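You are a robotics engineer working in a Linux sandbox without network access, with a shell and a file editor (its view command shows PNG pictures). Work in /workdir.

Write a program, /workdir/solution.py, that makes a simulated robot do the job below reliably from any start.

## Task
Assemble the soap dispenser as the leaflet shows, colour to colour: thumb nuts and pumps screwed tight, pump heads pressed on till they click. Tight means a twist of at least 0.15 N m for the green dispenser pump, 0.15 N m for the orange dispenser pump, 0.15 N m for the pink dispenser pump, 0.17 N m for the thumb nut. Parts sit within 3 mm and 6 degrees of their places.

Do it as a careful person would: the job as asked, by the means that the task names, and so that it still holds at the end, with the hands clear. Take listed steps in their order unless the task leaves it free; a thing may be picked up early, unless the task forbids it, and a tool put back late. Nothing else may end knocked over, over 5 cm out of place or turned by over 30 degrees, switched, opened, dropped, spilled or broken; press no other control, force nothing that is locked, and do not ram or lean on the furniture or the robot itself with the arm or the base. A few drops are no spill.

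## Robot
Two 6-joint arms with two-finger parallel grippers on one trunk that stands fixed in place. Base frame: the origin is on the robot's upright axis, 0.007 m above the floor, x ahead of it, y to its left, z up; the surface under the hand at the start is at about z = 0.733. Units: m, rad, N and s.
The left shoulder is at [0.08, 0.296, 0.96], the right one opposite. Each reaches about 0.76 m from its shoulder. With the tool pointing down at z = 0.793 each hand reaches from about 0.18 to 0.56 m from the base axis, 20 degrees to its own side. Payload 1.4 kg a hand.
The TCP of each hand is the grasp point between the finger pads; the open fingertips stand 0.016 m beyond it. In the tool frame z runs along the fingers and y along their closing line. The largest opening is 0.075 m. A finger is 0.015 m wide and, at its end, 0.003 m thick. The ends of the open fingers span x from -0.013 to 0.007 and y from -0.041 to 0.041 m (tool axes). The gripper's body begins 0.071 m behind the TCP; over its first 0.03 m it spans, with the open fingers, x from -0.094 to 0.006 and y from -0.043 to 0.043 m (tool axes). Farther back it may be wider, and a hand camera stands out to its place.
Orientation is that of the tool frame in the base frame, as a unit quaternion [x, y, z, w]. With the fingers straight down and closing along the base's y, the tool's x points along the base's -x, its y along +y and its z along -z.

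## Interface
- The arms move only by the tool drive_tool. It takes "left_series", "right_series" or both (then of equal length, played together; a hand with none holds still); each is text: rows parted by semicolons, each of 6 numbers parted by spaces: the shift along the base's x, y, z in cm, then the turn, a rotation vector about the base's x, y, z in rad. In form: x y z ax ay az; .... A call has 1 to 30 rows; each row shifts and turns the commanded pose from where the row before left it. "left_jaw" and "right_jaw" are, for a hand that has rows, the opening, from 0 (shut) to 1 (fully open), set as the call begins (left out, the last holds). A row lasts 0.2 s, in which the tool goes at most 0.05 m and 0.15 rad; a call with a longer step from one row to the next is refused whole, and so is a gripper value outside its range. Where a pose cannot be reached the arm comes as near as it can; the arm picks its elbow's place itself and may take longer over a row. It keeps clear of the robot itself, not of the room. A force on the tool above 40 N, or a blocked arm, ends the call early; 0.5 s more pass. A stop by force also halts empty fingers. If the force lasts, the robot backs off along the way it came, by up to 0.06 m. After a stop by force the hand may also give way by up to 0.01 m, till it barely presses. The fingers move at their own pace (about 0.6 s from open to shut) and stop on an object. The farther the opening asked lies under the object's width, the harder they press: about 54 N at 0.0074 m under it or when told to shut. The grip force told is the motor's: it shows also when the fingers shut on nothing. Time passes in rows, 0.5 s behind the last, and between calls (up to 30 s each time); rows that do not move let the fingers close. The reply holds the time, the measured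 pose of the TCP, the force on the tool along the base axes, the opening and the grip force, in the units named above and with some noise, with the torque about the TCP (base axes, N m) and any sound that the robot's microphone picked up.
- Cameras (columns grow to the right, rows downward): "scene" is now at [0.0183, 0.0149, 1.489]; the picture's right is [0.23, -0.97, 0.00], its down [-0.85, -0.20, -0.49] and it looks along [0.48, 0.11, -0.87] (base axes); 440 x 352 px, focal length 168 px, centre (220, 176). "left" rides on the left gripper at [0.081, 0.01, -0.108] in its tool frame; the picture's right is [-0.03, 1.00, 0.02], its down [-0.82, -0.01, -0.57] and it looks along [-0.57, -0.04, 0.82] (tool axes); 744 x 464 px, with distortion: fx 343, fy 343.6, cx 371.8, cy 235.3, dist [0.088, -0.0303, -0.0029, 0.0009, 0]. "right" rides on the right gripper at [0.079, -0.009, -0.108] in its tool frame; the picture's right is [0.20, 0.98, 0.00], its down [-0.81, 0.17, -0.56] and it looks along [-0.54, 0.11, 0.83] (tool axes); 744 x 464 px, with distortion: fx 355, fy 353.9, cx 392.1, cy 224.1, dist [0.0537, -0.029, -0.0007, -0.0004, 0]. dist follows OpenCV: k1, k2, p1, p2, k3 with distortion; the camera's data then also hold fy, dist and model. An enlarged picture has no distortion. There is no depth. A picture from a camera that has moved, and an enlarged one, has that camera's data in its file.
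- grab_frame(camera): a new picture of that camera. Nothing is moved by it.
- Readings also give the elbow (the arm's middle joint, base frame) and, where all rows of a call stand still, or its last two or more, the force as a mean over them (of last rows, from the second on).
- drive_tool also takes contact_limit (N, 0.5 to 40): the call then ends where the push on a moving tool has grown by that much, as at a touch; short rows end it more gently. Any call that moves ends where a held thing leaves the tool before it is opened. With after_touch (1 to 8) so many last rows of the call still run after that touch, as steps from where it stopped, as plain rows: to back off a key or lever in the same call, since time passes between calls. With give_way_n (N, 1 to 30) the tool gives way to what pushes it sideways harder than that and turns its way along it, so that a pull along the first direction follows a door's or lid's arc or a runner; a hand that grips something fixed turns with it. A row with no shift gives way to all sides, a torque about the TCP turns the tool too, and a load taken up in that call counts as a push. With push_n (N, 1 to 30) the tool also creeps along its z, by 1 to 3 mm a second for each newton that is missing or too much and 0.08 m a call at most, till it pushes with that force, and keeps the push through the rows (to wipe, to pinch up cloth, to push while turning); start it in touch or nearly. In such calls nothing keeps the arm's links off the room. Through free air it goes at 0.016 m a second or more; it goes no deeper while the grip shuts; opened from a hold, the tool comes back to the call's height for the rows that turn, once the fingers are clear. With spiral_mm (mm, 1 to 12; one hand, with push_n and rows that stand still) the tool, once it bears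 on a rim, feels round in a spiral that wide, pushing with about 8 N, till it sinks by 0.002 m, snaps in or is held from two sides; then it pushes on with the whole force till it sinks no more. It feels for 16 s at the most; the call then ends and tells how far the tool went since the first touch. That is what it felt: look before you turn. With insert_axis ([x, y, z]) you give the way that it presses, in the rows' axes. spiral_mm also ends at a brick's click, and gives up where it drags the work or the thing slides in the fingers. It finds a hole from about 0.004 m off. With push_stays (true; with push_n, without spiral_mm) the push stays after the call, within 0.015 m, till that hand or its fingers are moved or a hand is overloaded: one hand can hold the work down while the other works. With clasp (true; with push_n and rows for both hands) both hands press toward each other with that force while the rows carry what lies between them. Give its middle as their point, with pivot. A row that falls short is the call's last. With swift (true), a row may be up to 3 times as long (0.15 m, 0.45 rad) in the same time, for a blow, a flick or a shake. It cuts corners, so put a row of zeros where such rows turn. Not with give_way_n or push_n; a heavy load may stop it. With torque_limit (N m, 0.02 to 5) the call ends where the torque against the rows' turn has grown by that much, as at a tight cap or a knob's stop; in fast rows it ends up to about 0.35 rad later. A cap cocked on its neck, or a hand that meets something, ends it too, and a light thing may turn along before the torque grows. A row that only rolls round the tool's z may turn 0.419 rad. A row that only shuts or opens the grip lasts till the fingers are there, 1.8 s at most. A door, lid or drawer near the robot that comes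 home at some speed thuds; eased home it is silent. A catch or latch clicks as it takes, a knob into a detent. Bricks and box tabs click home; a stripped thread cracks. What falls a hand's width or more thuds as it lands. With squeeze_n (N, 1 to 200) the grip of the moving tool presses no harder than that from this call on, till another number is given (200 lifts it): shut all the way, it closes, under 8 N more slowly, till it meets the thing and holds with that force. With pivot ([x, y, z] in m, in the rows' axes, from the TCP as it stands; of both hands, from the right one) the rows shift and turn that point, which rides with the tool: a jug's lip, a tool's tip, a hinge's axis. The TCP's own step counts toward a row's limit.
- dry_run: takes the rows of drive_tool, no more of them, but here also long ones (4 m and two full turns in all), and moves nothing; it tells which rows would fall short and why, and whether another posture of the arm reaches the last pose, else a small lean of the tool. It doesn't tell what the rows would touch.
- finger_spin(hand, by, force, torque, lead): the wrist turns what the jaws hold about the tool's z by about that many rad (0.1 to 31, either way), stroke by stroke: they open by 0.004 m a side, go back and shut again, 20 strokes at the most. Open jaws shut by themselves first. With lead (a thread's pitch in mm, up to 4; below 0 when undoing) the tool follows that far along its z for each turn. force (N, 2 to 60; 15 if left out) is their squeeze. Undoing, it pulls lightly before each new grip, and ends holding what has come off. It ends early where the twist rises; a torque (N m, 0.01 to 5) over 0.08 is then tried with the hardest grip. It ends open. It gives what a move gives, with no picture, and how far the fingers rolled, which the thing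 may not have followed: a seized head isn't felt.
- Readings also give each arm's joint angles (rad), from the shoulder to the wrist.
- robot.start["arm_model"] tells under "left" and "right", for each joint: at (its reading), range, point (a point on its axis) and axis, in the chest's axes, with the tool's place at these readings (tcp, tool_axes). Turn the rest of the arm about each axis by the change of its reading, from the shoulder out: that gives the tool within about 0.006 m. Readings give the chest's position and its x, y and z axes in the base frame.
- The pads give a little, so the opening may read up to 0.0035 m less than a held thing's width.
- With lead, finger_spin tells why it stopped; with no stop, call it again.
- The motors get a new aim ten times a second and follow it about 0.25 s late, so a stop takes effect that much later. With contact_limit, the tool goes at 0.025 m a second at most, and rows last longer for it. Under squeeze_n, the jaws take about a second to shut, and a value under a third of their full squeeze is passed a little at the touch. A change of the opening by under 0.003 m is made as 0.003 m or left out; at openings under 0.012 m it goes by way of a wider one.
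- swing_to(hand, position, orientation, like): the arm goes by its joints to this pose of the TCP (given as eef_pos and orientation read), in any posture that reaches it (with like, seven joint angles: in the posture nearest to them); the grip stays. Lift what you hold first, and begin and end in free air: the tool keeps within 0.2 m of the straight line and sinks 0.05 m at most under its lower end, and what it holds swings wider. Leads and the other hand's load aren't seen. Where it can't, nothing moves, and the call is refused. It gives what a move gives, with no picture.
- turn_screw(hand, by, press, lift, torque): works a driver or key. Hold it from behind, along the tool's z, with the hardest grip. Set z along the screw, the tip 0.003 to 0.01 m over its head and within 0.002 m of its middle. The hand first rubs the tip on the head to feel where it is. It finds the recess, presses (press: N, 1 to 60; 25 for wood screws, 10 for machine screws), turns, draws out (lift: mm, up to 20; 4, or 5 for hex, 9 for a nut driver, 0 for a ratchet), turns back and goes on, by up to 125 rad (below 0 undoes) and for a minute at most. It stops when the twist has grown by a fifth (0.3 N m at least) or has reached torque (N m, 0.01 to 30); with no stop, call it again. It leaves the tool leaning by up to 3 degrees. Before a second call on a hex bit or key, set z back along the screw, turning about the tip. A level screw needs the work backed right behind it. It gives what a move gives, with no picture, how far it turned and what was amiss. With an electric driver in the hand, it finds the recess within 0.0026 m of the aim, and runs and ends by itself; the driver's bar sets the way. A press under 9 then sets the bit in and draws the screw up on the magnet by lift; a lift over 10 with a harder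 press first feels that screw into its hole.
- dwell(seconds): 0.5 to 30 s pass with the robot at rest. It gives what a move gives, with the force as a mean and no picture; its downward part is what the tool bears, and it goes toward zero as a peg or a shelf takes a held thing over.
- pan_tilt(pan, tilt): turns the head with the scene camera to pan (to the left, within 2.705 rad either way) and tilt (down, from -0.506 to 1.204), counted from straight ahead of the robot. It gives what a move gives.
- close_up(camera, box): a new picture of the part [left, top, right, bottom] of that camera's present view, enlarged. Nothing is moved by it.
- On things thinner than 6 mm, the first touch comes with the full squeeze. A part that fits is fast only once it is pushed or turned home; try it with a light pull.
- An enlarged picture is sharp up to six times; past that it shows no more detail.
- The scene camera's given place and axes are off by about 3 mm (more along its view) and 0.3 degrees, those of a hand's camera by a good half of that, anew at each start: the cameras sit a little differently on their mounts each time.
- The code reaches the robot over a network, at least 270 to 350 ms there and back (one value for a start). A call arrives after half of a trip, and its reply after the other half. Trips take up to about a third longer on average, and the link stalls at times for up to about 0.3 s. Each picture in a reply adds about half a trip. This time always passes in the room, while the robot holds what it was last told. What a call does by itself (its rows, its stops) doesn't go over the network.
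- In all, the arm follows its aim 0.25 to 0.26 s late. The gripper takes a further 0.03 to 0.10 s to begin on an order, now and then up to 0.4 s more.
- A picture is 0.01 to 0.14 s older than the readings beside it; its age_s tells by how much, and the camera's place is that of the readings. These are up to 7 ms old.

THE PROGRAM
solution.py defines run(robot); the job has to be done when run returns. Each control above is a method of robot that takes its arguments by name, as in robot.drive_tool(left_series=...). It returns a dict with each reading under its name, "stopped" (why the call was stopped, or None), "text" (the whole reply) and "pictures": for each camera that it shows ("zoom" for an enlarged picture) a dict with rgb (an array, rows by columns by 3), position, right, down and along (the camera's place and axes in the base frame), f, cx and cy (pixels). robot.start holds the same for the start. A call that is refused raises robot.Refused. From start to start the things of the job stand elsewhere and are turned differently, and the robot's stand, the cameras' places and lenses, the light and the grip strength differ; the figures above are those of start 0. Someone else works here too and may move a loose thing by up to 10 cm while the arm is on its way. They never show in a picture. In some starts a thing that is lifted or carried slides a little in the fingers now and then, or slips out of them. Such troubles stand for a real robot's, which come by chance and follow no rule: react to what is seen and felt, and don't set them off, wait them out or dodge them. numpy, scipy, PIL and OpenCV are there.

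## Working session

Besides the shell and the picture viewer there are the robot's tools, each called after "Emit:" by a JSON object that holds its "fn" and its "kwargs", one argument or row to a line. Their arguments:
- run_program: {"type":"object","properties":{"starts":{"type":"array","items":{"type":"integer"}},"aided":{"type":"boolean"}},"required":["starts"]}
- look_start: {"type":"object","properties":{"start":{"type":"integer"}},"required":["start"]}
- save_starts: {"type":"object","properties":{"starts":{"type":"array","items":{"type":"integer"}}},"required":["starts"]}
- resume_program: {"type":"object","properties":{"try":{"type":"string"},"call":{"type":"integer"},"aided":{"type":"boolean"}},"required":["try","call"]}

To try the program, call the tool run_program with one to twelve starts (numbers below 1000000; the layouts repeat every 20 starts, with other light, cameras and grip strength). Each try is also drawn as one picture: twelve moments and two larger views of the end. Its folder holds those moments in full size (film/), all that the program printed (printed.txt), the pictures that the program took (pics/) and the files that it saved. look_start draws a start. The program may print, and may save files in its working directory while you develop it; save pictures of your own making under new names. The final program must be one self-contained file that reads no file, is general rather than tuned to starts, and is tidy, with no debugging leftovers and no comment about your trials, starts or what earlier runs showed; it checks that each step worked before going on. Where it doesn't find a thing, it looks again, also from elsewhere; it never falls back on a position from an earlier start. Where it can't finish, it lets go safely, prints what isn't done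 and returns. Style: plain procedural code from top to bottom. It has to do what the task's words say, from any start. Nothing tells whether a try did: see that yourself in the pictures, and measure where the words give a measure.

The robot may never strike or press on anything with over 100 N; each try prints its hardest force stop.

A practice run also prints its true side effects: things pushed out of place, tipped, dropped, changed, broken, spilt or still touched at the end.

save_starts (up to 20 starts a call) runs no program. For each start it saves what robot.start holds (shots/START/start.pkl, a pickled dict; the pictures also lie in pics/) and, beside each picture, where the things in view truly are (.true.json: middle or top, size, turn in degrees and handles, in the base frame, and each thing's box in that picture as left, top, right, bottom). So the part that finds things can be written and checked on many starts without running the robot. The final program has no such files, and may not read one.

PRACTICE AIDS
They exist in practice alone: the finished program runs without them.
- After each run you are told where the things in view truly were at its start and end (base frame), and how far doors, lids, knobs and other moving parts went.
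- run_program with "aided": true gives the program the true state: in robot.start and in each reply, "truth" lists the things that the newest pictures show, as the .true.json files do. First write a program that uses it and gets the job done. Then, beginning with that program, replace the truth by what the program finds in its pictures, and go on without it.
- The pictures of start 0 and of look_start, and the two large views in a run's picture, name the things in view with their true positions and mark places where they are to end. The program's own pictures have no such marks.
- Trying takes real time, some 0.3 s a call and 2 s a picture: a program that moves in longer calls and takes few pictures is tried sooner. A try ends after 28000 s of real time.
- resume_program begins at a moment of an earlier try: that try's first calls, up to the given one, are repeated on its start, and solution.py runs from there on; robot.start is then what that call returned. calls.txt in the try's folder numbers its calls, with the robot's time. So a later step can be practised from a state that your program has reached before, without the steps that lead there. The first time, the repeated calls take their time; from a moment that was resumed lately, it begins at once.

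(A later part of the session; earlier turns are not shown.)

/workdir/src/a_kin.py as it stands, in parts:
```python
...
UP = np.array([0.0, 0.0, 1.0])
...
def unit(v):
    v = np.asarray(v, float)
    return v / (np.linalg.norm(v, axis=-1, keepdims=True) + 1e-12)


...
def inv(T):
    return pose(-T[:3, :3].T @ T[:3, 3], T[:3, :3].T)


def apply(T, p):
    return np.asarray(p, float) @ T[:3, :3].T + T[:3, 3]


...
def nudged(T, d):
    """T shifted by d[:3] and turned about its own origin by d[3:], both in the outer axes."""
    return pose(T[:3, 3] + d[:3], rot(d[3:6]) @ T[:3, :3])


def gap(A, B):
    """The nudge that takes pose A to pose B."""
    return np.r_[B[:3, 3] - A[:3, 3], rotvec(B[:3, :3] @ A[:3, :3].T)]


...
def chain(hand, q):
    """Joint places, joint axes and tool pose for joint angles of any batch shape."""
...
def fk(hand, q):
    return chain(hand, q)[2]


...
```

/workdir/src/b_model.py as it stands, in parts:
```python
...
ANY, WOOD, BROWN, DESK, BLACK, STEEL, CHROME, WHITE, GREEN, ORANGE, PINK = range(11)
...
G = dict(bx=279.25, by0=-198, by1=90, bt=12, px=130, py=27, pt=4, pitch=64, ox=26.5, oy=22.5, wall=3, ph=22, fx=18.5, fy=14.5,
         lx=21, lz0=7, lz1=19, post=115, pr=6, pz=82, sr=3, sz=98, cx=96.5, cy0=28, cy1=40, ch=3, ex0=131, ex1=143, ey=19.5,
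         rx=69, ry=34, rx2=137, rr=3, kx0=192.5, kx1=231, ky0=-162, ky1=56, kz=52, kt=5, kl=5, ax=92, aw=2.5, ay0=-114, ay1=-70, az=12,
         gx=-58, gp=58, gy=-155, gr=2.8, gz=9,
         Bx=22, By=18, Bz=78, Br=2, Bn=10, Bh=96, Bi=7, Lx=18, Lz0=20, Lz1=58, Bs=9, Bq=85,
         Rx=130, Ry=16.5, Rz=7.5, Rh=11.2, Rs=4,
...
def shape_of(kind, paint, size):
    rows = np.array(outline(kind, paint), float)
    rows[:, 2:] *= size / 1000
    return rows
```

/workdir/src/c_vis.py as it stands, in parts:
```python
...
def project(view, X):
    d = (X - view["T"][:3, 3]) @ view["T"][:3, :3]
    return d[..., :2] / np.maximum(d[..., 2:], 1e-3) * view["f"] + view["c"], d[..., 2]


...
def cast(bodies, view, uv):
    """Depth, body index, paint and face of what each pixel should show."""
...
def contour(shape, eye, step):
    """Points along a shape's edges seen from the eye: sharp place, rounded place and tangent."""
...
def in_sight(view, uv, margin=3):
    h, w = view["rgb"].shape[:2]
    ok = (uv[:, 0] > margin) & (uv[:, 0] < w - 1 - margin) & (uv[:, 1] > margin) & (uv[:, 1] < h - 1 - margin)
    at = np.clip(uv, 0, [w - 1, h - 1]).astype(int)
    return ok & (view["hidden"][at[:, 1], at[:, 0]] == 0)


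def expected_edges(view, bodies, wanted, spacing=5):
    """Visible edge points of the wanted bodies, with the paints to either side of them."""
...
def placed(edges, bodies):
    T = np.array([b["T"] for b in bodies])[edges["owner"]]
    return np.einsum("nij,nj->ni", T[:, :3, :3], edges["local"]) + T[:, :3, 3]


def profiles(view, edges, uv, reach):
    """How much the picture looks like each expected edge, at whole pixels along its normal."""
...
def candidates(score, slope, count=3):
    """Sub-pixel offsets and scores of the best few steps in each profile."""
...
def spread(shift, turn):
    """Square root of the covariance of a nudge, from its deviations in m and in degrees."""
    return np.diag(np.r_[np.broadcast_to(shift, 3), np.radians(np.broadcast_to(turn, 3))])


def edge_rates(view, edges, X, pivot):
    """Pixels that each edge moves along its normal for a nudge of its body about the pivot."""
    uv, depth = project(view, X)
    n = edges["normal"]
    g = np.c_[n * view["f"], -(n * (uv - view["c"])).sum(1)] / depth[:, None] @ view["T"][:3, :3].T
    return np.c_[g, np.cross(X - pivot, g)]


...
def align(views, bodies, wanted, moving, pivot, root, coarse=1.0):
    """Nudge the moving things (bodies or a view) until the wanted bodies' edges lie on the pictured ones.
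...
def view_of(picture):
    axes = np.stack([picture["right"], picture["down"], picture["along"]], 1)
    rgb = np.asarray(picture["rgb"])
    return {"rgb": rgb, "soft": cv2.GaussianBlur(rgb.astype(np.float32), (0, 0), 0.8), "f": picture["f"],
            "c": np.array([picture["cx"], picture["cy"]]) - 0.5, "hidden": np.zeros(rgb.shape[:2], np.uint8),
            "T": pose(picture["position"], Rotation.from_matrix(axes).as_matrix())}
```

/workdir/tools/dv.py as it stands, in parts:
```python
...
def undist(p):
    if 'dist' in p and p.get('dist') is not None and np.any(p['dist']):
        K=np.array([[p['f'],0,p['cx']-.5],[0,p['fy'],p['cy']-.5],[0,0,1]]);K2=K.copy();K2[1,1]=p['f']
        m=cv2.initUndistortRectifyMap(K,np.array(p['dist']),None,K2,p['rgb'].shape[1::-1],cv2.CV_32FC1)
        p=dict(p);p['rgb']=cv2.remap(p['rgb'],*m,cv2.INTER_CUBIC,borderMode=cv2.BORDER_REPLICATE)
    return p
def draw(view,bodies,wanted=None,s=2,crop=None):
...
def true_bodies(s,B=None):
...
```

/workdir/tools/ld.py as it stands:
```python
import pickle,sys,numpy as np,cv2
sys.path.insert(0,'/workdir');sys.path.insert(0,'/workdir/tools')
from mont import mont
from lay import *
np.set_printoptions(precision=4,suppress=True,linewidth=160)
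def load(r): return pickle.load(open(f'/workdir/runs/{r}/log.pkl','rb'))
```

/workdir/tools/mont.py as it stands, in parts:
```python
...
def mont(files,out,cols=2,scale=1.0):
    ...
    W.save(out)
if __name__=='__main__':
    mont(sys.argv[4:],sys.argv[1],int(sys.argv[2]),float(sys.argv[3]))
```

Emit:
{"fn": "run_program", "kwargs": {
  "starts": [2,18],
  "aided": true
}}

```text
start 2: the program ran to its end; ended at 195 s after 221 calls; force stops 0; side effects: none; picture: runs/007_start2/film.png
truly, at the start (base frame, m): green dispenser bottle middle [0.397, 0.272, 0.814], turned 87.0 degrees; orange dispenser bottle middle [0.334, 0.14, 0.814], turned 79.0 degrees; pink dispenser bottle middle [0.394, 0.181, 0.814], turned 152.0 degrees; lock bar middle [0.416, -0.041, 0.779], turned 128.0 degrees; green dispenser pump middle [0.651, -0.143, 0.813], turned -173.0 degrees; green pump head middle [0.263, 0.18, 0.773], turned -71.0 degrees; orange dispenser pump middle [0.522, -0.243, 0.813], turned -94.0 degrees; orange pump head middle [0.328, -0.014, 0.773], turned -3.0 degrees; pink dispenser pump middle [0.586, -0.193, 0.813], turned -168.0 degrees; pink pump head middle [0.302, -0.073, 0.773], turned 23.0 degrees; thumb nut middle [0.579, 0.087, 0.761], turned -51.0 degrees; thumb nut middle [0.419, -0.181, 0.771], turned 148.0 degrees; dispenser board middle [0.448, -0.016, 0.784], turned -52.0 degrees; dispenser holder middle [0.492, 0.019, 0.815], turned -52.0 degrees; yellow t-shirt middle [0.354, 0.462, 0.777], its own corners (two of the hem, then the upper outer ends) [[0.293, 0.437, 0.751], [0.37, 0.386, 0.751], [0.41, 0.383, 0.751], [0.269, 0.499, 0.751]], the middle of its top edge [0.445, 0.507, 0.751], 20% lying open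; dispenser leaflet middle [0.711, 0.159, 0.882], turned -57.0 degrees
truly, at the end (base frame, m): green dispenser bottle middle [0.397, 0.272, 0.814], turned 87.0 degrees; orange dispenser bottle middle [0.334, 0.14, 0.814], turned 79.0 degrees; pink dispenser bottle middle [0.394, 0.181, 0.814], turned 152.0 degrees; lock bar middle [0.416, -0.041, 0.779], turned 128.0 degrees; green pump head middle [0.263, 0.18, 0.773], turned -71.0 degrees; orange dispenser pump middle [0.522, -0.243, 0.813], turned -94.0 degrees; orange pump head middle [0.328, -0.014, 0.773], turned -3.0 degrees; pink dispenser pump middle [0.586, -0.193, 0.813], turned -168.0 degrees; pink pump head middle [0.302, -0.073, 0.773], turned 23.0 degrees; thumb nut middle [0.579, 0.087, 0.761], turned -51.0 degrees; thumb nut middle [0.419, -0.181, 0.771], turned 148.0 degrees; yellow t-shirt middle [0.354, 0.462, 0.777], its own corners (two of the hem, then the upper outer ends) [[0.293, 0.437, 0.751], [0.37, 0.386, 0.751], [0.41, 0.383, 0.751], [0.269, 0.499, 0.751]], the middle of its top edge [0.445, 0.507, 0.751], 20% lying open; dispenser holder middle [0.492, 0.019, 0.815], turned -52.0 degrees; dispenser board middle [0.448, -0.016, 0.784], turned -52.0 degrees; key of locker twenty-six middle [0.129, 0.601, 0.791], turned -53.0 degrees; lock of locker twenty-six middle [0.144, 0.611, 0.791], turned to 16.9 degrees (shut 0.0, open 90.0)
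truly, parts that move: lock of locker twenty-six turns from 0 (shut) to 90 (open) degrees: 16.9 at the start, 16.9 to 16.9 on the way, 16.9 at the end
done 180.45432877540588 169

start 18: the program ran to its end; ended at 198 s after 226 calls; force stops 0; side effects: none; picture: runs/007_start18/film.png
truly, at the start (base frame, m): green dispenser bottle middle [0.482, 0.133, 0.791], turned -90.0 degrees; orange dispenser bottle middle [0.676, -0.082, 0.791], turned 36.0 degrees; pink dispenser bottle middle [0.298, 0.023, 0.791], turned 101.0 degrees; lock bar middle [0.498, -0.113, 0.759], turned 128.0 degrees; green dispenser pump middle [0.577, -0.284, 0.79], turned -71.0 degrees; green pump head middle [0.357, 0.188, 0.742], turned 28.0 degrees; orange dispenser pump middle [0.653, -0.25, 0.79], turned -52.0 degrees; orange pump head middle [0.342, -0.114, 0.74], turned -71.0 degrees; pink dispenser pump middle [0.711, -0.204, 0.79], turned -52.0 degrees; pink pump head middle [0.312, -0.075, 0.742], turned 26.0 degrees; thumb nut middle [0.393, -0.085, 0.752], turned 168.0 degrees; thumb nut middle [0.591, -0.361, 0.752], turned 145.0 degrees; dispenser board middle [0.527, -0.09, 0.763], turned -52.0 degrees; yellow t-shirt middle [0.429, 0.387, 0.76], its own corners (two of the hem, then the upper outer ends) [[0.369, 0.362, 0.734], [0.445, 0.311, 0.734], [0.486, 0.309, 0.733], [0.344, 0.424, 0.733]], the middle of its top edge [0.52, 0.432, 0.734], 20% lying open; dispenser holder middle [0.566, -0.058, 0.792], turned -52.0 degrees
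truly, at the end (base frame, m): green dispenser bottle middle [0.482, 0.133, 0.791], turned -90.0 degrees; orange dispenser bottle middle [0.676, -0.082, 0.791], turned 36.0 degrees; pink dispenser bottle middle [0.298, 0.023, 0.791], turned 101.0 degrees; lock bar middle [0.498, -0.113, 0.759], turned 128.0 degrees; green dispenser pump middle [0.577, -0.284, 0.79], turned -71.0 degrees; green pump head middle [0.357, 0.188, 0.742], turned 28.0 degrees; orange dispenser pump middle [0.653, -0.25, 0.79], turned -52.0 degrees; orange pump head middle [0.342, -0.114, 0.74], turned -71.0 degrees; pink pump head middle [0.312, -0.075, 0.742], turned 26.0 degrees; thumb nut middle [0.393, -0.085, 0.752], turned 168.0 degrees; thumb nut middle [0.591, -0.361, 0.752], turned 145.0 degrees; key of locker twenty-six middle [0.204, 0.524, 0.774], turned -57.0 degrees; lock of locker twenty-six middle [0.218, 0.534, 0.774], turned to 72.3 degrees (shut 0.0, open 90.0); yellow t-shirt middle [0.429, 0.387, 0.76], its own corners (two of the hem, then the upper outer ends) [[0.369, 0.362, 0.734], [0.445, 0.311, 0.734], [0.486, 0.309, 0.733], [0.344, 0.424, 0.733]], the middle of its top edge [0.52, 0.432, 0.734], 20% lying open; dispenser holder middle [0.566, -0.058, 0.792], turned -52.0 degrees; dispenser board middle [0.527, -0.09, 0.763], turned -52.0 degrees
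truly, parts that move: third right guest lockers door turns from 0 (shut) to 105 (open) degrees: 0 at the start, 0 to 0 on the way, 0 at the end; lock of locker twenty-six turns from 0 (shut) to 90 (open) degrees: 72.3 at the start, 72.3 to 72.3 on the way, 72.3 at the end
done 179.23018312454224 174
```

```bash
cd /workdir/tools; python3 - <<E
from dv import *
L,P,S=load('007_start2');L,P2,S=load('007_start18')
g=lambda a:(255*(a/255.)**.7).astype(np.uint8)
print([(p['rgb'].shape,p['f'],p.get('fy'),p['cx'],p['cy'],p.get('dist')) for p in P2[9:11]],[(p['f'],p['fy'],p['cx'],p['cy']) for p in [S['pictures']['left']]])
ims=[]
for key in ('bottle','pump','head','nut','post','pocket'):
    A=[p for p in P+P2 if p.get('what','').endswith(key)]
    ims+=[g(A[i]['rgb'][::-1,::-1][:,140:604]) for i in np.linspace(1,len(A)-2,5).astype(int)]
mont(ims,'../pics/a.png',5,.68)
mont([g(p['rgb']) for p in P if p.get('what')=='grip'],'../pics/b.png',4,1)
E
```

```text
[((462, 744, 3), 325.3, None, 380.9, 226.2, None), ((462, 744, 3), 1922.1, None, 889.5, 943.9, None)] [(315.1, 315.6, 386.3, 227.4)]
```

View /workdir/pics/a.png

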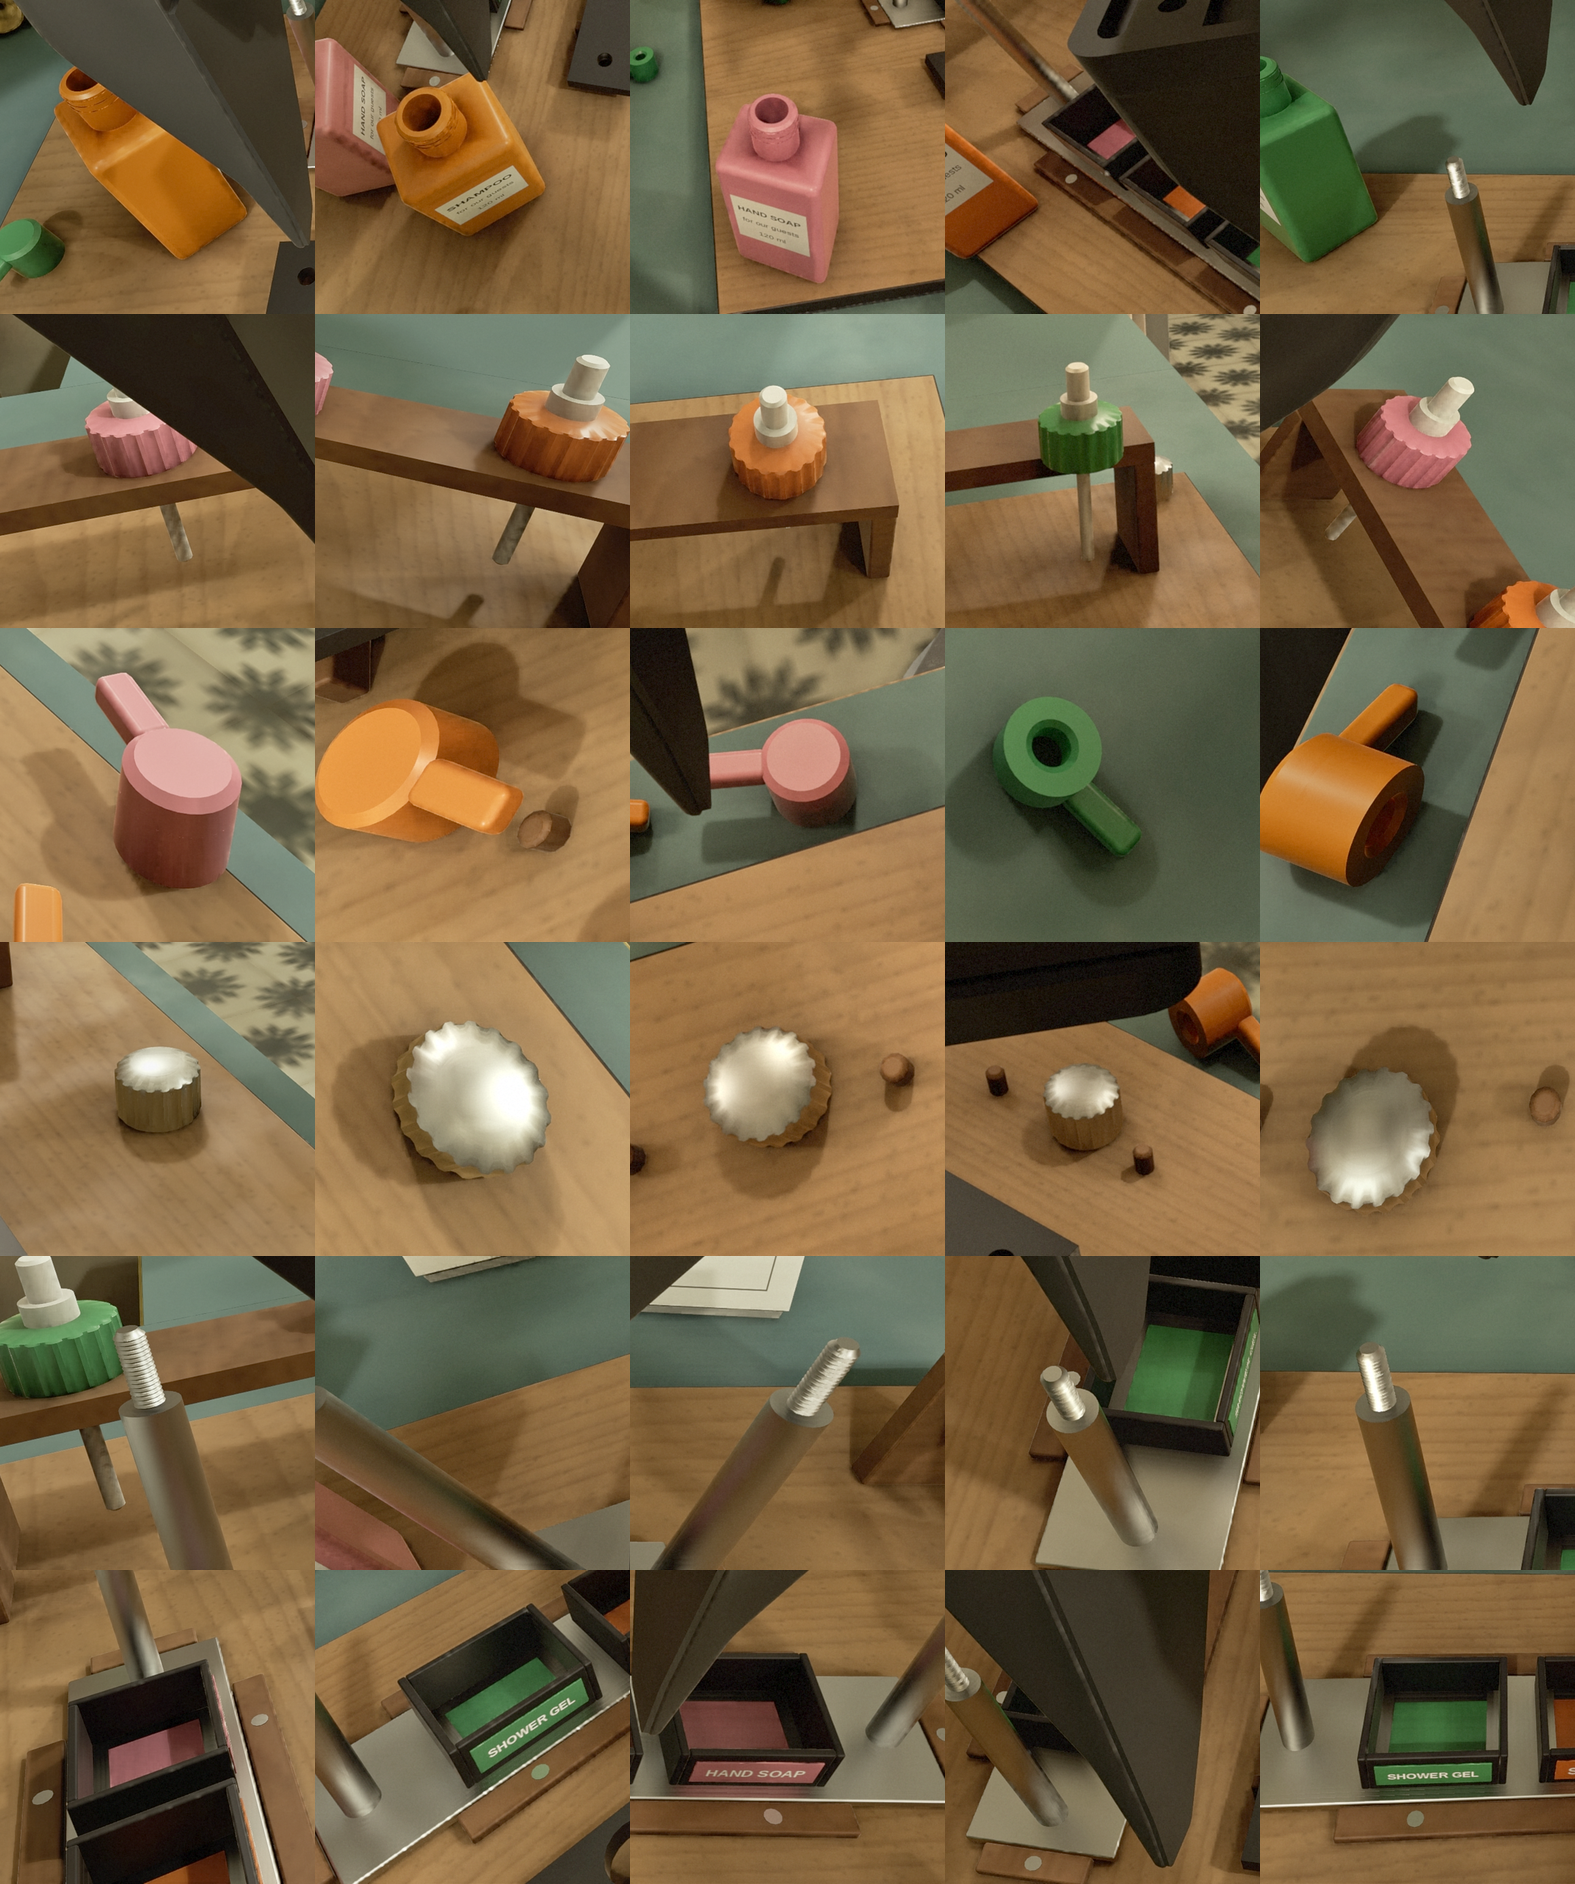

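View /workdir/pics/b.png

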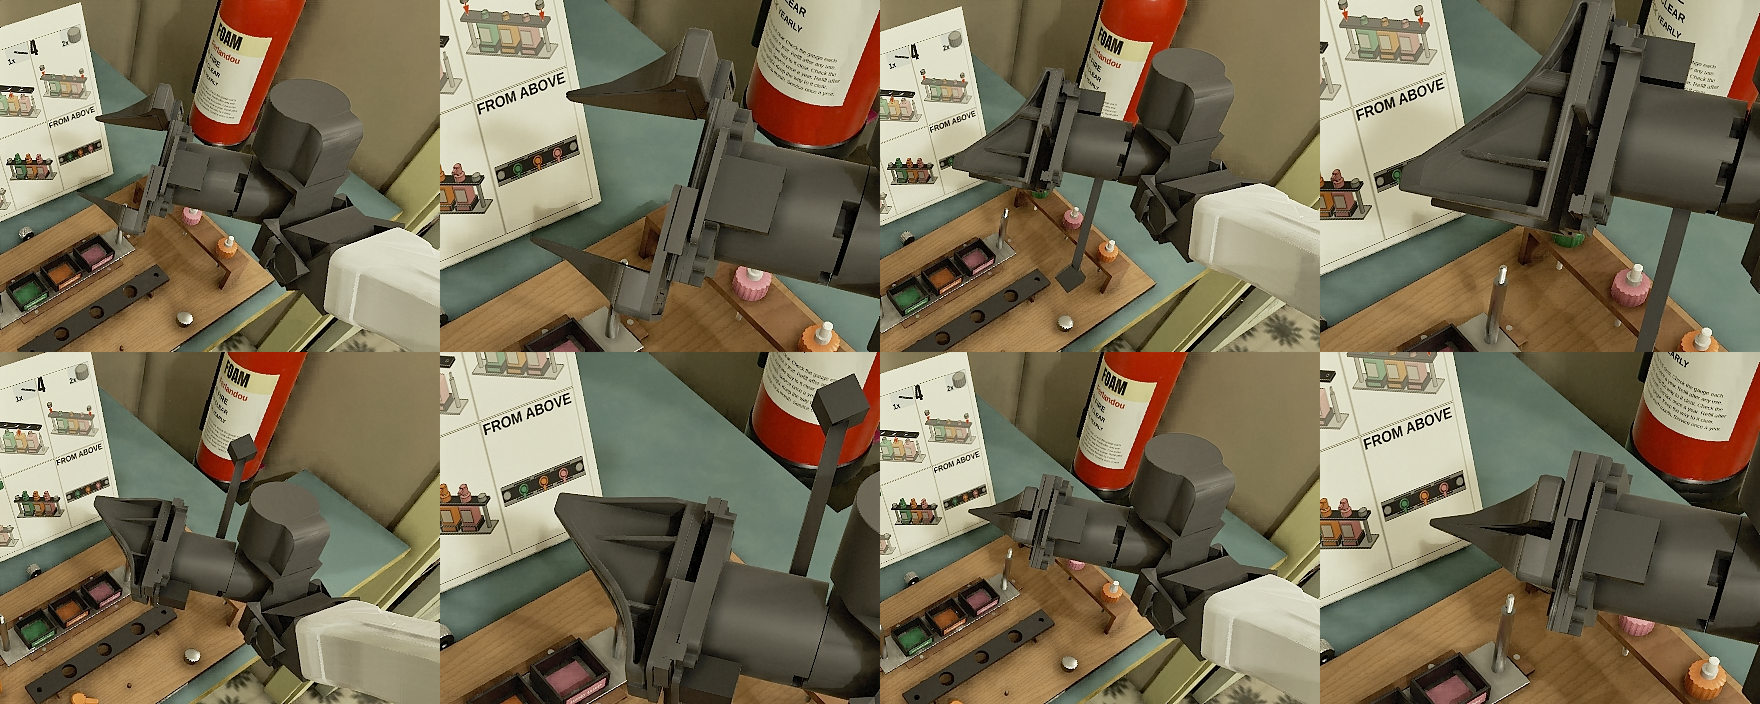

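```bash
cd /workdir/tools
cat > ba.py <<'E'
from dv import *
from scipy.spatial import cKDTree
def mask(v,Tt):
    for sg in(-1,1):
        X=apply(Tt,[[.007,sg*.036,.018],[-.013,sg*.036,.018],[0,sg*.043,.018],[-.0,sg*.036,-.07],[-.09,sg*.036,-.07],[-.0,sg*.075,-.06],[-.09,sg*.07,-.05]])
        cv2.fillConvexPoly(v['hidden'],cv2.convexHull(project(v,X)[0].astype(np.int32)),1)
    X=apply(Tt,[[x,y,z] for x in(.006,-.094) for y in(-.06,.06) for z in(-.06,-.09)])
    cv2.fillConvexPoly(v['hidden'],cv2.convexHull(project(v,X)[0].astype(np.int32)),1)
def prep(run,s):
    L,P,S=load(run);bodies,k=true_bodies(s);groups=[];last=None
    for p in P:
        if p.get('what') in('grip','own') or (p['cam']=='scene' and p['f']<900): continue
        v=view_of(undist(p));v['T0']=v['T'];v['cam']=p['cam'];v['q']=p.get('q');v['what']=p.get('what','');v['r']=p.get('r')
        if p['cam']!='scene': mask(v,fk(p['cam'],p['q']))
        v['soft']=None
        if last is None or np.linalg.norm(last-p['position'])>.003: groups.append([])
        groups[-1].append(v);last=p['position']
    for g in groups:
        V=g if g[0]['cam']=='scene' else g[:1]
        for v in V: soften(v)
        r=align(V,bodies,range(len(bodies)),g,g[0]['T'][:3,3],spread(.004,.4) if g[0]['cam']=='scene' else spread(.007,2.5))
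        g[0]['found']=r['found']
        for v in V: v['soft']=None
    print(run,[round(float(g[0]['found']),2) for g in groups])
    return dict(bodies=bodies,k=k,groups=[g for g in groups if g[0]['found']>.42],s=s,run=run)
def soften(v): v['soft']=cv2.GaussianBlur(v['rgb'].astype(np.float32),(0,0),.8 if v['f']<1200 else 1.2)
def iterate(D,scale,names):
    n=len(names);H0=np.eye(n)*(1/1.0**2);b0=np.zeros(n);keep=[];tot=[]
    for d in D:
        bodies=d['bodies'];nb=len(bodies);N=n+6*nb+6*len(d['groups']);H=np.zeros((N,N));bb=np.zeros(N)
        dS=[]
        for b in bodies:
            b['shape']=shape_of(b['kind'],b['paint'],d['k']);A=[]
            for nm in names:
                G[nm]+=.01;A.append((shape_of(b['kind'],b['paint'],d['k'])-b['shape'])[:,2:]/.01);G[nm]-=.01
            dS.append(np.array(A))
        for gi,g in enumerate(d['groups']):
            for v in g:
                e=expected_edges(v,bodies,range(nb),8)
                if len(e['owner'])<5: continue
                soften(v);X=placed(e,bodies);uv,z=project(v,X);sc=np.maximum(1,scale*.001*v['f']/z)
                o,w=candidates(*profiles(v,e,uv,int(max(5,min(2.5*np.median(sc),25)))));v['soft']=None
                l=w/(1+(o/sc[:,None])**2)**2;j=l.argmax(1);r=np.arange(len(j));o=o[r,j];w=l[r,j]/sc;tot.append(l[r,j].mean())
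                J=np.zeros((len(o),N));R=edge_rates(v,e,X,g[0]['T'][:3,3]);J[:,n+6*nb+6*gi:][:,:6]=-R
                for i in np.unique(e['owner']):
                    m=e['owner']==i;T=bodies[i]['T'];sh=bodies[i]['shape']
                    J[m,n+6*i:n+6*i+6]=np.c_[R[m,:3],np.cross(X[m]-T[:3,3],R[m,:3])]
                    eye=apply(inv(T),v['T'][:3,3]);pts=[];ids=[];shp=[]
                    for pi in range(len(sh)):
                        if sh[pi,1]==DESK: continue
                        a,c,_=contour(sh[pi:pi+1],eye,8*np.linalg.norm(eye)/v['f']);pts.append(c);shp.append(a);ids+=[pi]*len(c)
                    pts=np.concatenate(pts);shp=np.concatenate(shp);q=cKDTree(pts).query(e['local'][m])[1];pi=np.array(ids)[q]
                    u=(shp[q]-sh[pi,2:5])/sh[pi,5:8];ur=(pts[q]-shp[q])/np.maximum(sh[pi,8:9],1e-9);gl=R[m,:3]@T[:3,:3]
                    J[m,:n]=np.einsum('nk,pnk->np',np.c_[gl,gl*u,(gl*ur).sum(1)],dS[i][:,pi])
                H+=J.T@(J*w[:,None]);bb+=J.T@(w*o)
        pr=np.r_[np.zeros(n),[1e16]*6,np.concatenate([[1e5,1e5,1e5 if b['kind'] in('pump','bar') else 1e16]+[1e3 if b['kind']=='pump' else 1e14]*2+[1e3] for b in bodies[1:]]),np.tile([1e5]*3+[1e4]*3,len(d['groups']))]
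        H+=np.diag(pr);Hi=np.linalg.inv(H[n:,n:]);H0+=H[:n,:n]-H[:n,n:]@Hi@H[n:,:n];b0+=bb[:n]-H[:n,n:]@Hi@bb[n:];keep.append((Hi,H[n:,:n],bb[n:]))
    x=np.linalg.solve(H0,b0)*1.5
    for nm,a in zip(names,x): G[nm]+=a
    for nm in ('Br','Nb','Pb','Hb','Hc'): G[nm]=max(G[nm],.05)
    for d,(Hi,C,b) in zip(D,keep):
        y=(Hi@(1.5*b-C@x)).reshape(-1,6);nb=len(d['bodies'])
        for bd,a in zip(d['bodies'],y): bd['T']=nudged(bd['T'],a)
        for g,a in zip(d['groups'],y[nb:]):
            for v in g: v['T']=nudged(v['T'],a)
    print('%.2f %.4f %.2f'%(scale,np.mean(tot),np.abs(x).max()),names[np.abs(x).argmax()],end=' | ',flush=True)
if __name__=='__main__':
    D=[prep('007_start2',2),prep('007_start18',18),prep('006_start0',0),prep('006_start14',14),prep('006_start2',2)]
    for d in D:
        z0=d['bodies'][0]['T'][2,3]
        for b in d['bodies'][1:]:
            if b['kind'] in('bottle','nut','head'): b['T'][2,3]=z0 if abs(b['T'][2,3]-z0)<.004 else z0-.012*d['k']
    names=[k for k in G if k!='bx']
    for sc in [2]*4+[1.2]*4+[.7]*4+[.4]*4+[.25]*3: iterate(D,sc,names)
    print();print(', '.join('%s=%.2f'%kv for kv in G.items()))
    pickle.dump((D,G),open('/tmp/ba.pkl','wb'))
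E
export OMP_NUM_THREADS=1; time python3 ba.py
```

```text
007_start2 [0.63, 0.62, 0.7, 0.64, 0.57, 0.62, 0.65, 0.67, 0.59, 0.61, 0.68, 0.74, 0.67, 0.7, 0.64, 0.62, 0.62, 0.64, 0.56, 0.72, 0.66]
007_start18 [0.64, 0.61, 0.61, 0.56, 0.65, 0.64, 0.64, 0.61, 0.64, 0.63, 0.57, 0.6, 0.6, 0.64, 0.63, 0.65, 0.65, 0.66, 0.68, 0.6, 0.67]
006_start0 [0.67, 0.59, 0.58, 0.61, 0.59, 0.6, 0.65, 0.63, 0.59, 0.59, 0.63, 0.61, 0.57, 0.59, 0.68, 0.56, 0.63, 0.61, 0.55, 0.6, 0.61, 0.58, 0.6, 0.61, 0.62]
006_start14 [0.67, 0.65, 0.6, 0.71, 0.66, 0.7, 0.69, 0.67, 0.66, 0.66, 0.63, 0.6, 0.67, 0.67, 0.62, 0.69, 0.65, 0.62, 0.71, 0.69, 0.65, 0.64, 0.68, 0.63, 0.72]
006_start2 [0.64, 0.62, 0.64, 0.67, 0.67, 0.65, 0.67, 0.54, 0.64, 0.62, 0.65, 0.58, 0.58, 0.69, 0.64, 0.63, 0.62, 0.68, 0.61, 0.66, 0.61, 0.66, 0.65, 0.66, 0.64]
2.00 0.4200 3.86 Lz0 | 2.00 0.4937 3.51 Lz0 | 2.00 0.5091 1.23 Lz0 | 2.00 0.5098 1.27 Bq | 1.20 0.4832 0.94 Bq | 1.20 0.4859 0.64 Bq | 1.20 0.4859 0.59 Hb | 1.20 0.4860 0.60 Hb | 0.70 0.4535 0.44 Hb | 0.70 0.4550 0.42 Hb | 0.70 0.4552 0.42 Hb | 0.70 0.4554 0.42 Hb | 0.40 0.4210 0.31 Hb | 0.40 0.4239 0.29 Hb | 0.40 0.4246 0.29 Hb | 0.40 0.4248 0.29 Hb | 0.25 0.3957 0.22 Hb | 0.25 0.3979 0.21 Hb | 0.25 0.3987 0.21 Hb | 
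bx=279.25, by0=-197.11, by1=90.82, bt=16.86, px=130.09, py=27.07, pt=3.43, pitch=63.79, ox=25.73, oy=21.87, wall=2.60, ph=22.64, fx=18.30, fy=14.48, lx=20.42, lz0=7.10, lz1=19.41, post=116.02, pr=5.75, pz=81.04, sr=2.43, sz=97.98, cx=96.39, cy0=27.08, cy1=39.10, ch=3.36, ex0=130.12, ex1=142.44, ey=19.21, rx=69.67, ry=33.36, rx2=137.02, rr=2.83, kx0=193.34, kx1=231.93, ky0=-164.07, ky1=57.89, kz=51.96, kt=7.64, kl=7.22, ax=93.84, aw=2.49, ay0=-112.76, ay1=-70.68, az=10.99, gx=-58.07, gp=58.03, gy=-154.52, gr=3.01, gz=6.66, Bx=22.29, By=18.43, Bz=77.09, Br=4.09, Bn=9.78, Bh=96.32, Bi=6.60, Lx=16.52, Lz0=26.76, Lz1=59.37, Bs=9.72, Bq=77.18, Rx=130.46, Ry=16.44, Rz=7.51, Rh=11.24, Rs=3.83, Nr=11.50, Nz=12.96, Ni=3.35, Nb=1.03, Pr=14.50, Pz=14.60, Pt=2.55, Pl=42.13, P1=6.31, Pz1=21.59, P2=3.91, Pz2=32.29, Pb=0.67, Hr=10.63, Hz=18.07, Hb=0.05, Hw=3.85, Hl=27.01, H0=12.43, H1=19.05, Hi=4.00, Hc=1.84
real	4m45.396s
user	4m43.684s
sys	0m2.076s
```

```bash
cd /workdir/tools; cat > t2.py <<'E'
from ba import *
D,G2=pickle.load(open('/tmp/ba.pkl','rb'));G.update(G2)
ims=[]
for key in ('bottle','pump','head','nut','post'):
    A=[(v,d) for d in D[:2] for g in d['groups'] for v in g if v['what'].endswith(key) and v['hidden'].mean()<.05]
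    A=sorted(A,key=lambda a:a[0]['f'])
    for i in np.linspace(0,len(A)*.6,3).astype(int):
        v,d=A[i];soften(v);ims.append(draw(v,d['bodies'],s=1)[::-1,::-1][60:400,140:604].copy())
mont(ims,'../pics/a.png',3,1)
E
python3 t2.py
```

```text
(no output)
```

View /workdir/pics/a.png

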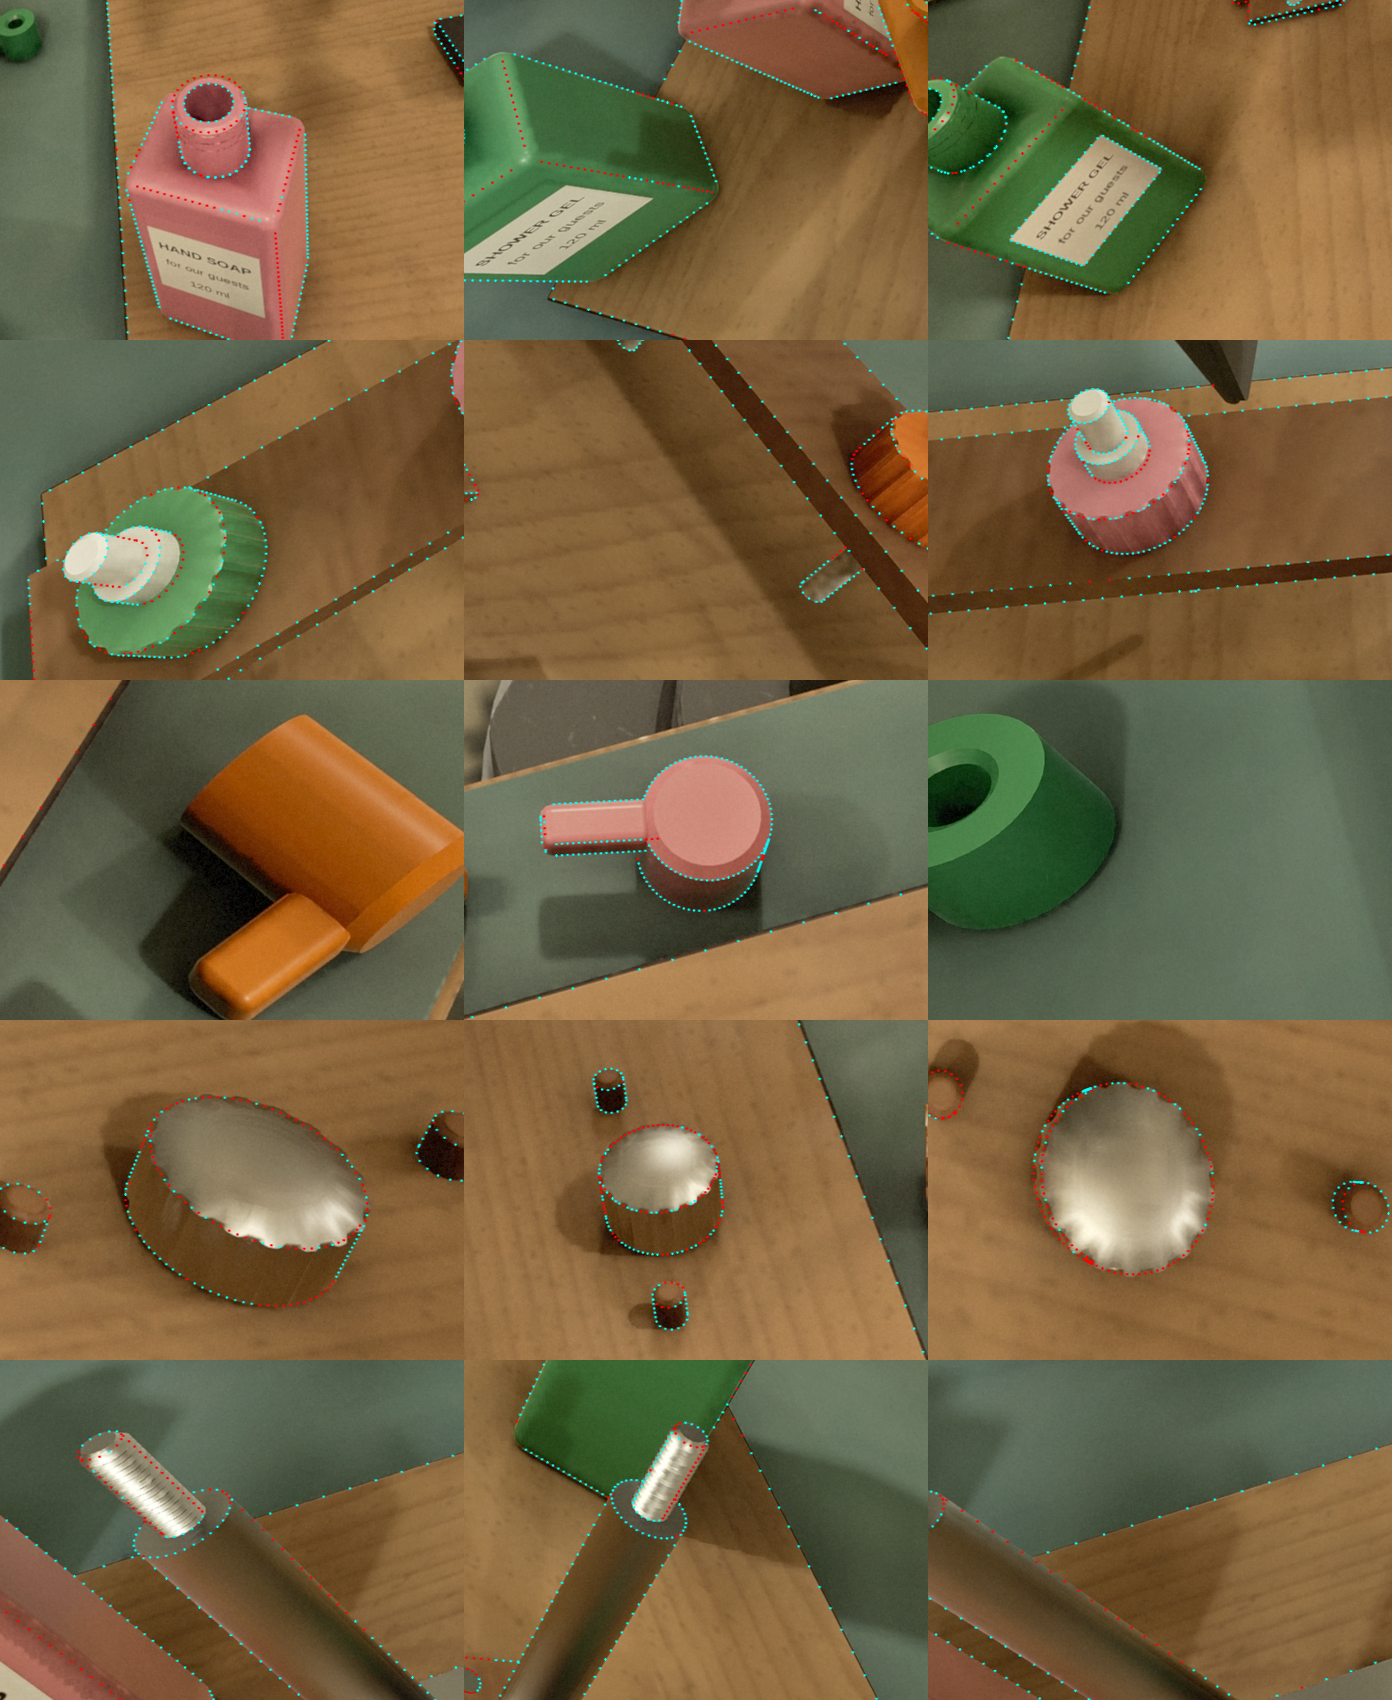

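```bash
cd /workdir/tools; cat > t3.py <<'E'
from ba import *
from scipy.optimize import least_squares
D,G2=pickle.load(open('/tmp/ba.pkl','rb'));G.update(G2)
for d in D[2:4]:
    for b in d['bodies']:
        if b['kind']!='bottle': continue
        o=[]
        for s in(-1,1):
            X=apply(b['T'],np.array([[x,s*18.5,30] for x in(-12,12)])*d['k']/1000);c=[]
            for g in d['groups'][1:]:
                v=g[0];uv,z=project(v,X)
                if in_sight(v,uv).all() and (cast(d['bodies'],v,uv)[0]>z-.002).all(): c.append(v['rgb'][int(uv[0,1]),int(uv[0,0])])
            o.append(np.median(c,0) if c else None)
        print(d['s'],b['name'],o)
K={}
for d in D:
    for g in d['groups'][1:]:
        v=g[0];K.setdefault((d['s'],v['cam']),[]).append((v['q'],inv(fk(v['cam'],v['q']))@v['T0'],v['T']))
pickle.dump(K,open('/tmp/kin.pkl','wb'))
E
python3 t3.py; cat > t4.py <<'E'
from dv import *
from scipy.optimize import least_squares
K=pickle.load(open('/tmp/kin.pkl','rb'))
def tau(h,q):
    P,A,T=chain(h,q)
    M=[(1,1.3,(P[1]+P[2])/2),(2,1.0,(P[2]+P[3])/2),(3,.45,P[4]+.035*A[4]-.03*unit(P[4]-P[3])),(4,.4,P[4]),(5,.75,apply(T,[-.04,0,-.09]))]
    return np.array([sum(np.cross(c-P[j],-9.81*m*UP)@A[j] for i,m,c in M if i>=j) for j in range(6)])
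for key,L in K.items():
    h=key[1];Q=np.array([l[0] for l in L]);TA=np.array([tau(h,q) for q in Q])
    for mode in (0,1,2):
        def res(x):
            dq=x[:6]+(mode>0)*x[6:12]*TA+(mode>1)*x[24:30]*np.tanh(TA/.1)
            r=[gap(nudged(fk(h,q+e),np.r_[x[18:21],0,0,0])@nudged(l[1],x[12:18]),l[2]) for q,e,l in zip(Q,dq,L)]
            return np.r_[(np.array(r)/([.0004]*3+[.002]*3)).ravel(),x[:6]/.05,x[6:12]/.03,x[12:15]/.002,x[15:18]/.003,x[18:24]/.003,x[24:]/.02]
        o=least_squares(res,np.zeros(30),loss='soft_l1');x=o.x;r=o.fun[:6*len(L)].reshape(-1,6)
        print(key,len(L),mode,'rms %.2fmm %.2fdeg'%(np.sqrt((r[:,:3]**2).mean())*.4,np.sqrt((r[:,3:]**2).mean())*.115),*([np.degrees(x[:6]).round(1),np.degrees(x[7:12]).round(2),np.degrees(x[25:]).round(1),'cam',(x[12:15]*1e3).round(1),np.degrees(x[15:18]).round(1),'base',(x[18:21]*1e3).round(1)] if mode==2 else []))
E
python3 t4.py
```

```text
0 green dispenser bottle [array([99., 82., 65.]), None]
0 orange dispenser bottle [None, array([141.5, 115. ,  97.5])]
0 pink dispenser bottle [array([114.,  97.,  80.]), array([13.,  8.,  4.])]
14 orange dispenser bottle [array([108.,  81.,  67.]), array([77.5, 58. , 32.5])]
14 pink dispenser bottle [None, array([117.,  87.,  70.])]
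(2, 'left') 22 0 rms 0.63mm 0.17deg
(2, 'left') 22 1 rms 0.50mm 0.13deg
(2, 'left') 22 2 rms 0.49mm 0.13deg [ 0.5 -0.4  0.5  0.1 -1.7 -1.8] [ 0.06 -0.08  0.53 -0.15 -0.07] [-0.1  0.1  0.3  0.2 -0.3] cam [-1.9  1.7  0.7] [-0.   0.2 -0. ] base [1.4 3.6 1.6]
(2, 'right') 22 0 rms 0.78mm 0.19deg
(2, 'right') 22 1 rms 0.77mm 0.15deg
(2, 'right') 22 2 rms 0.77mm 0.15deg [ 0.3  0.4 -1.9 -1.  -1.5  1.6] [-0.    0.33  0.31 -0.33  0.01] [ 0.1 -0.3  0.1  0.1  0. ] cam [ 0.4 -0.  -0.7] [-0. -0.  0.] base [-6.1  0.4  3.5]
(18, 'left') 10 0 rms 0.79mm 0.17deg
(18, 'left') 10 1 rms 0.73mm 0.11deg
(18, 'left') 10 2 rms 0.73mm 0.10deg [-0.5  0.   1.5  1.3  0.5 -3.3] [ 0.02 -0.28  0.58  0.55  0.02] [0.  0.2 0.5 0.1 0.1] cam [ 2.  -1.4  0.3] [-0.  0.  0.] base [ 7.7  6.8 -1.1]
(18, 'right') 10 0 rms 0.54mm 0.17deg
(18, 'right') 10 1 rms 0.51mm 0.12deg
(18, 'right') 10 2 rms 0.53mm 0.11deg [-0.9 -0.2 -0.6  0.7  1.4  0.4] [-0.02  0.19  0.28  0.26 -0.01] [-0.  -0.1  0.3  0.2 -0. ] cam [-1.7 -1.2  0.1] [ 0.2 -0.   0. ] base [ 1.6  2.8 -2.9]
(0, 'left') 12 0 rms 0.51mm 0.14deg
(0, 'left') 12 1 rms 0.51mm 0.14deg
(0, 'left') 12 2 rms 0.51mm 0.14deg [-0.2 -0.7  1.3 -1.6  1.6 -1. ] [ 0.04 -0.14  0.5  -0.1  -0.01] [-0.1  0.2 -0.4  0.1 -0. ] cam [ 2.4 -0.7 -1.3] [0. 0. 0.] base [-5.9 -3.1  1.3]
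(0, 'right') 12 0 rms 0.71mm 0.18deg
(0, 'right') 12 1 rms 0.70mm 0.16deg
(0, 'right') 12 2 rms 0.70mm 0.16deg [ 0.4 -0.2 -1.8  3.8 -1.8 -3.2] [0.03 0.35 0.39 0.32 0.01] [-0.  -0.2  0.1 -0.   0.1] cam [ 4.2 -0.8  3.7] [-0.1  0.   0. ] base [18.2  2.  -1. ]
(14, 'left') 12 0 rms 0.51mm 0.13deg
(14, 'left') 12 1 rms 0.44mm 0.12deg
(14, 'left') 12 2 rms 0.43mm 0.12deg [-0.3 -0.5 -0.3 -2.9  1.4  0. ] [ 0.06  0.04  0.35  0.14 -0.03] [-0.1 -0.1 -0.6  0.  -0.2] cam [-1.  -0.3  2.6] [0. 0. 0.] base [-15.2  -0.7   0.1]
(14, 'right') 12 0 rms 0.83mm 0.15deg
(14, 'right') 12 1 rms 0.78mm 0.13deg
(14, 'right') 12 2 rms 0.78mm 0.13deg [-0.8 -0.2 -1.4  3.4  1.  -4.7] [0.05 0.28 0.38 1.02 0.  ] [-0.  -0.2  0.4 -0.   0. ] cam [2.  1.6 2.3] [-0.1 -0.  -0. ] base [13.6  4.8 -1.8]
```

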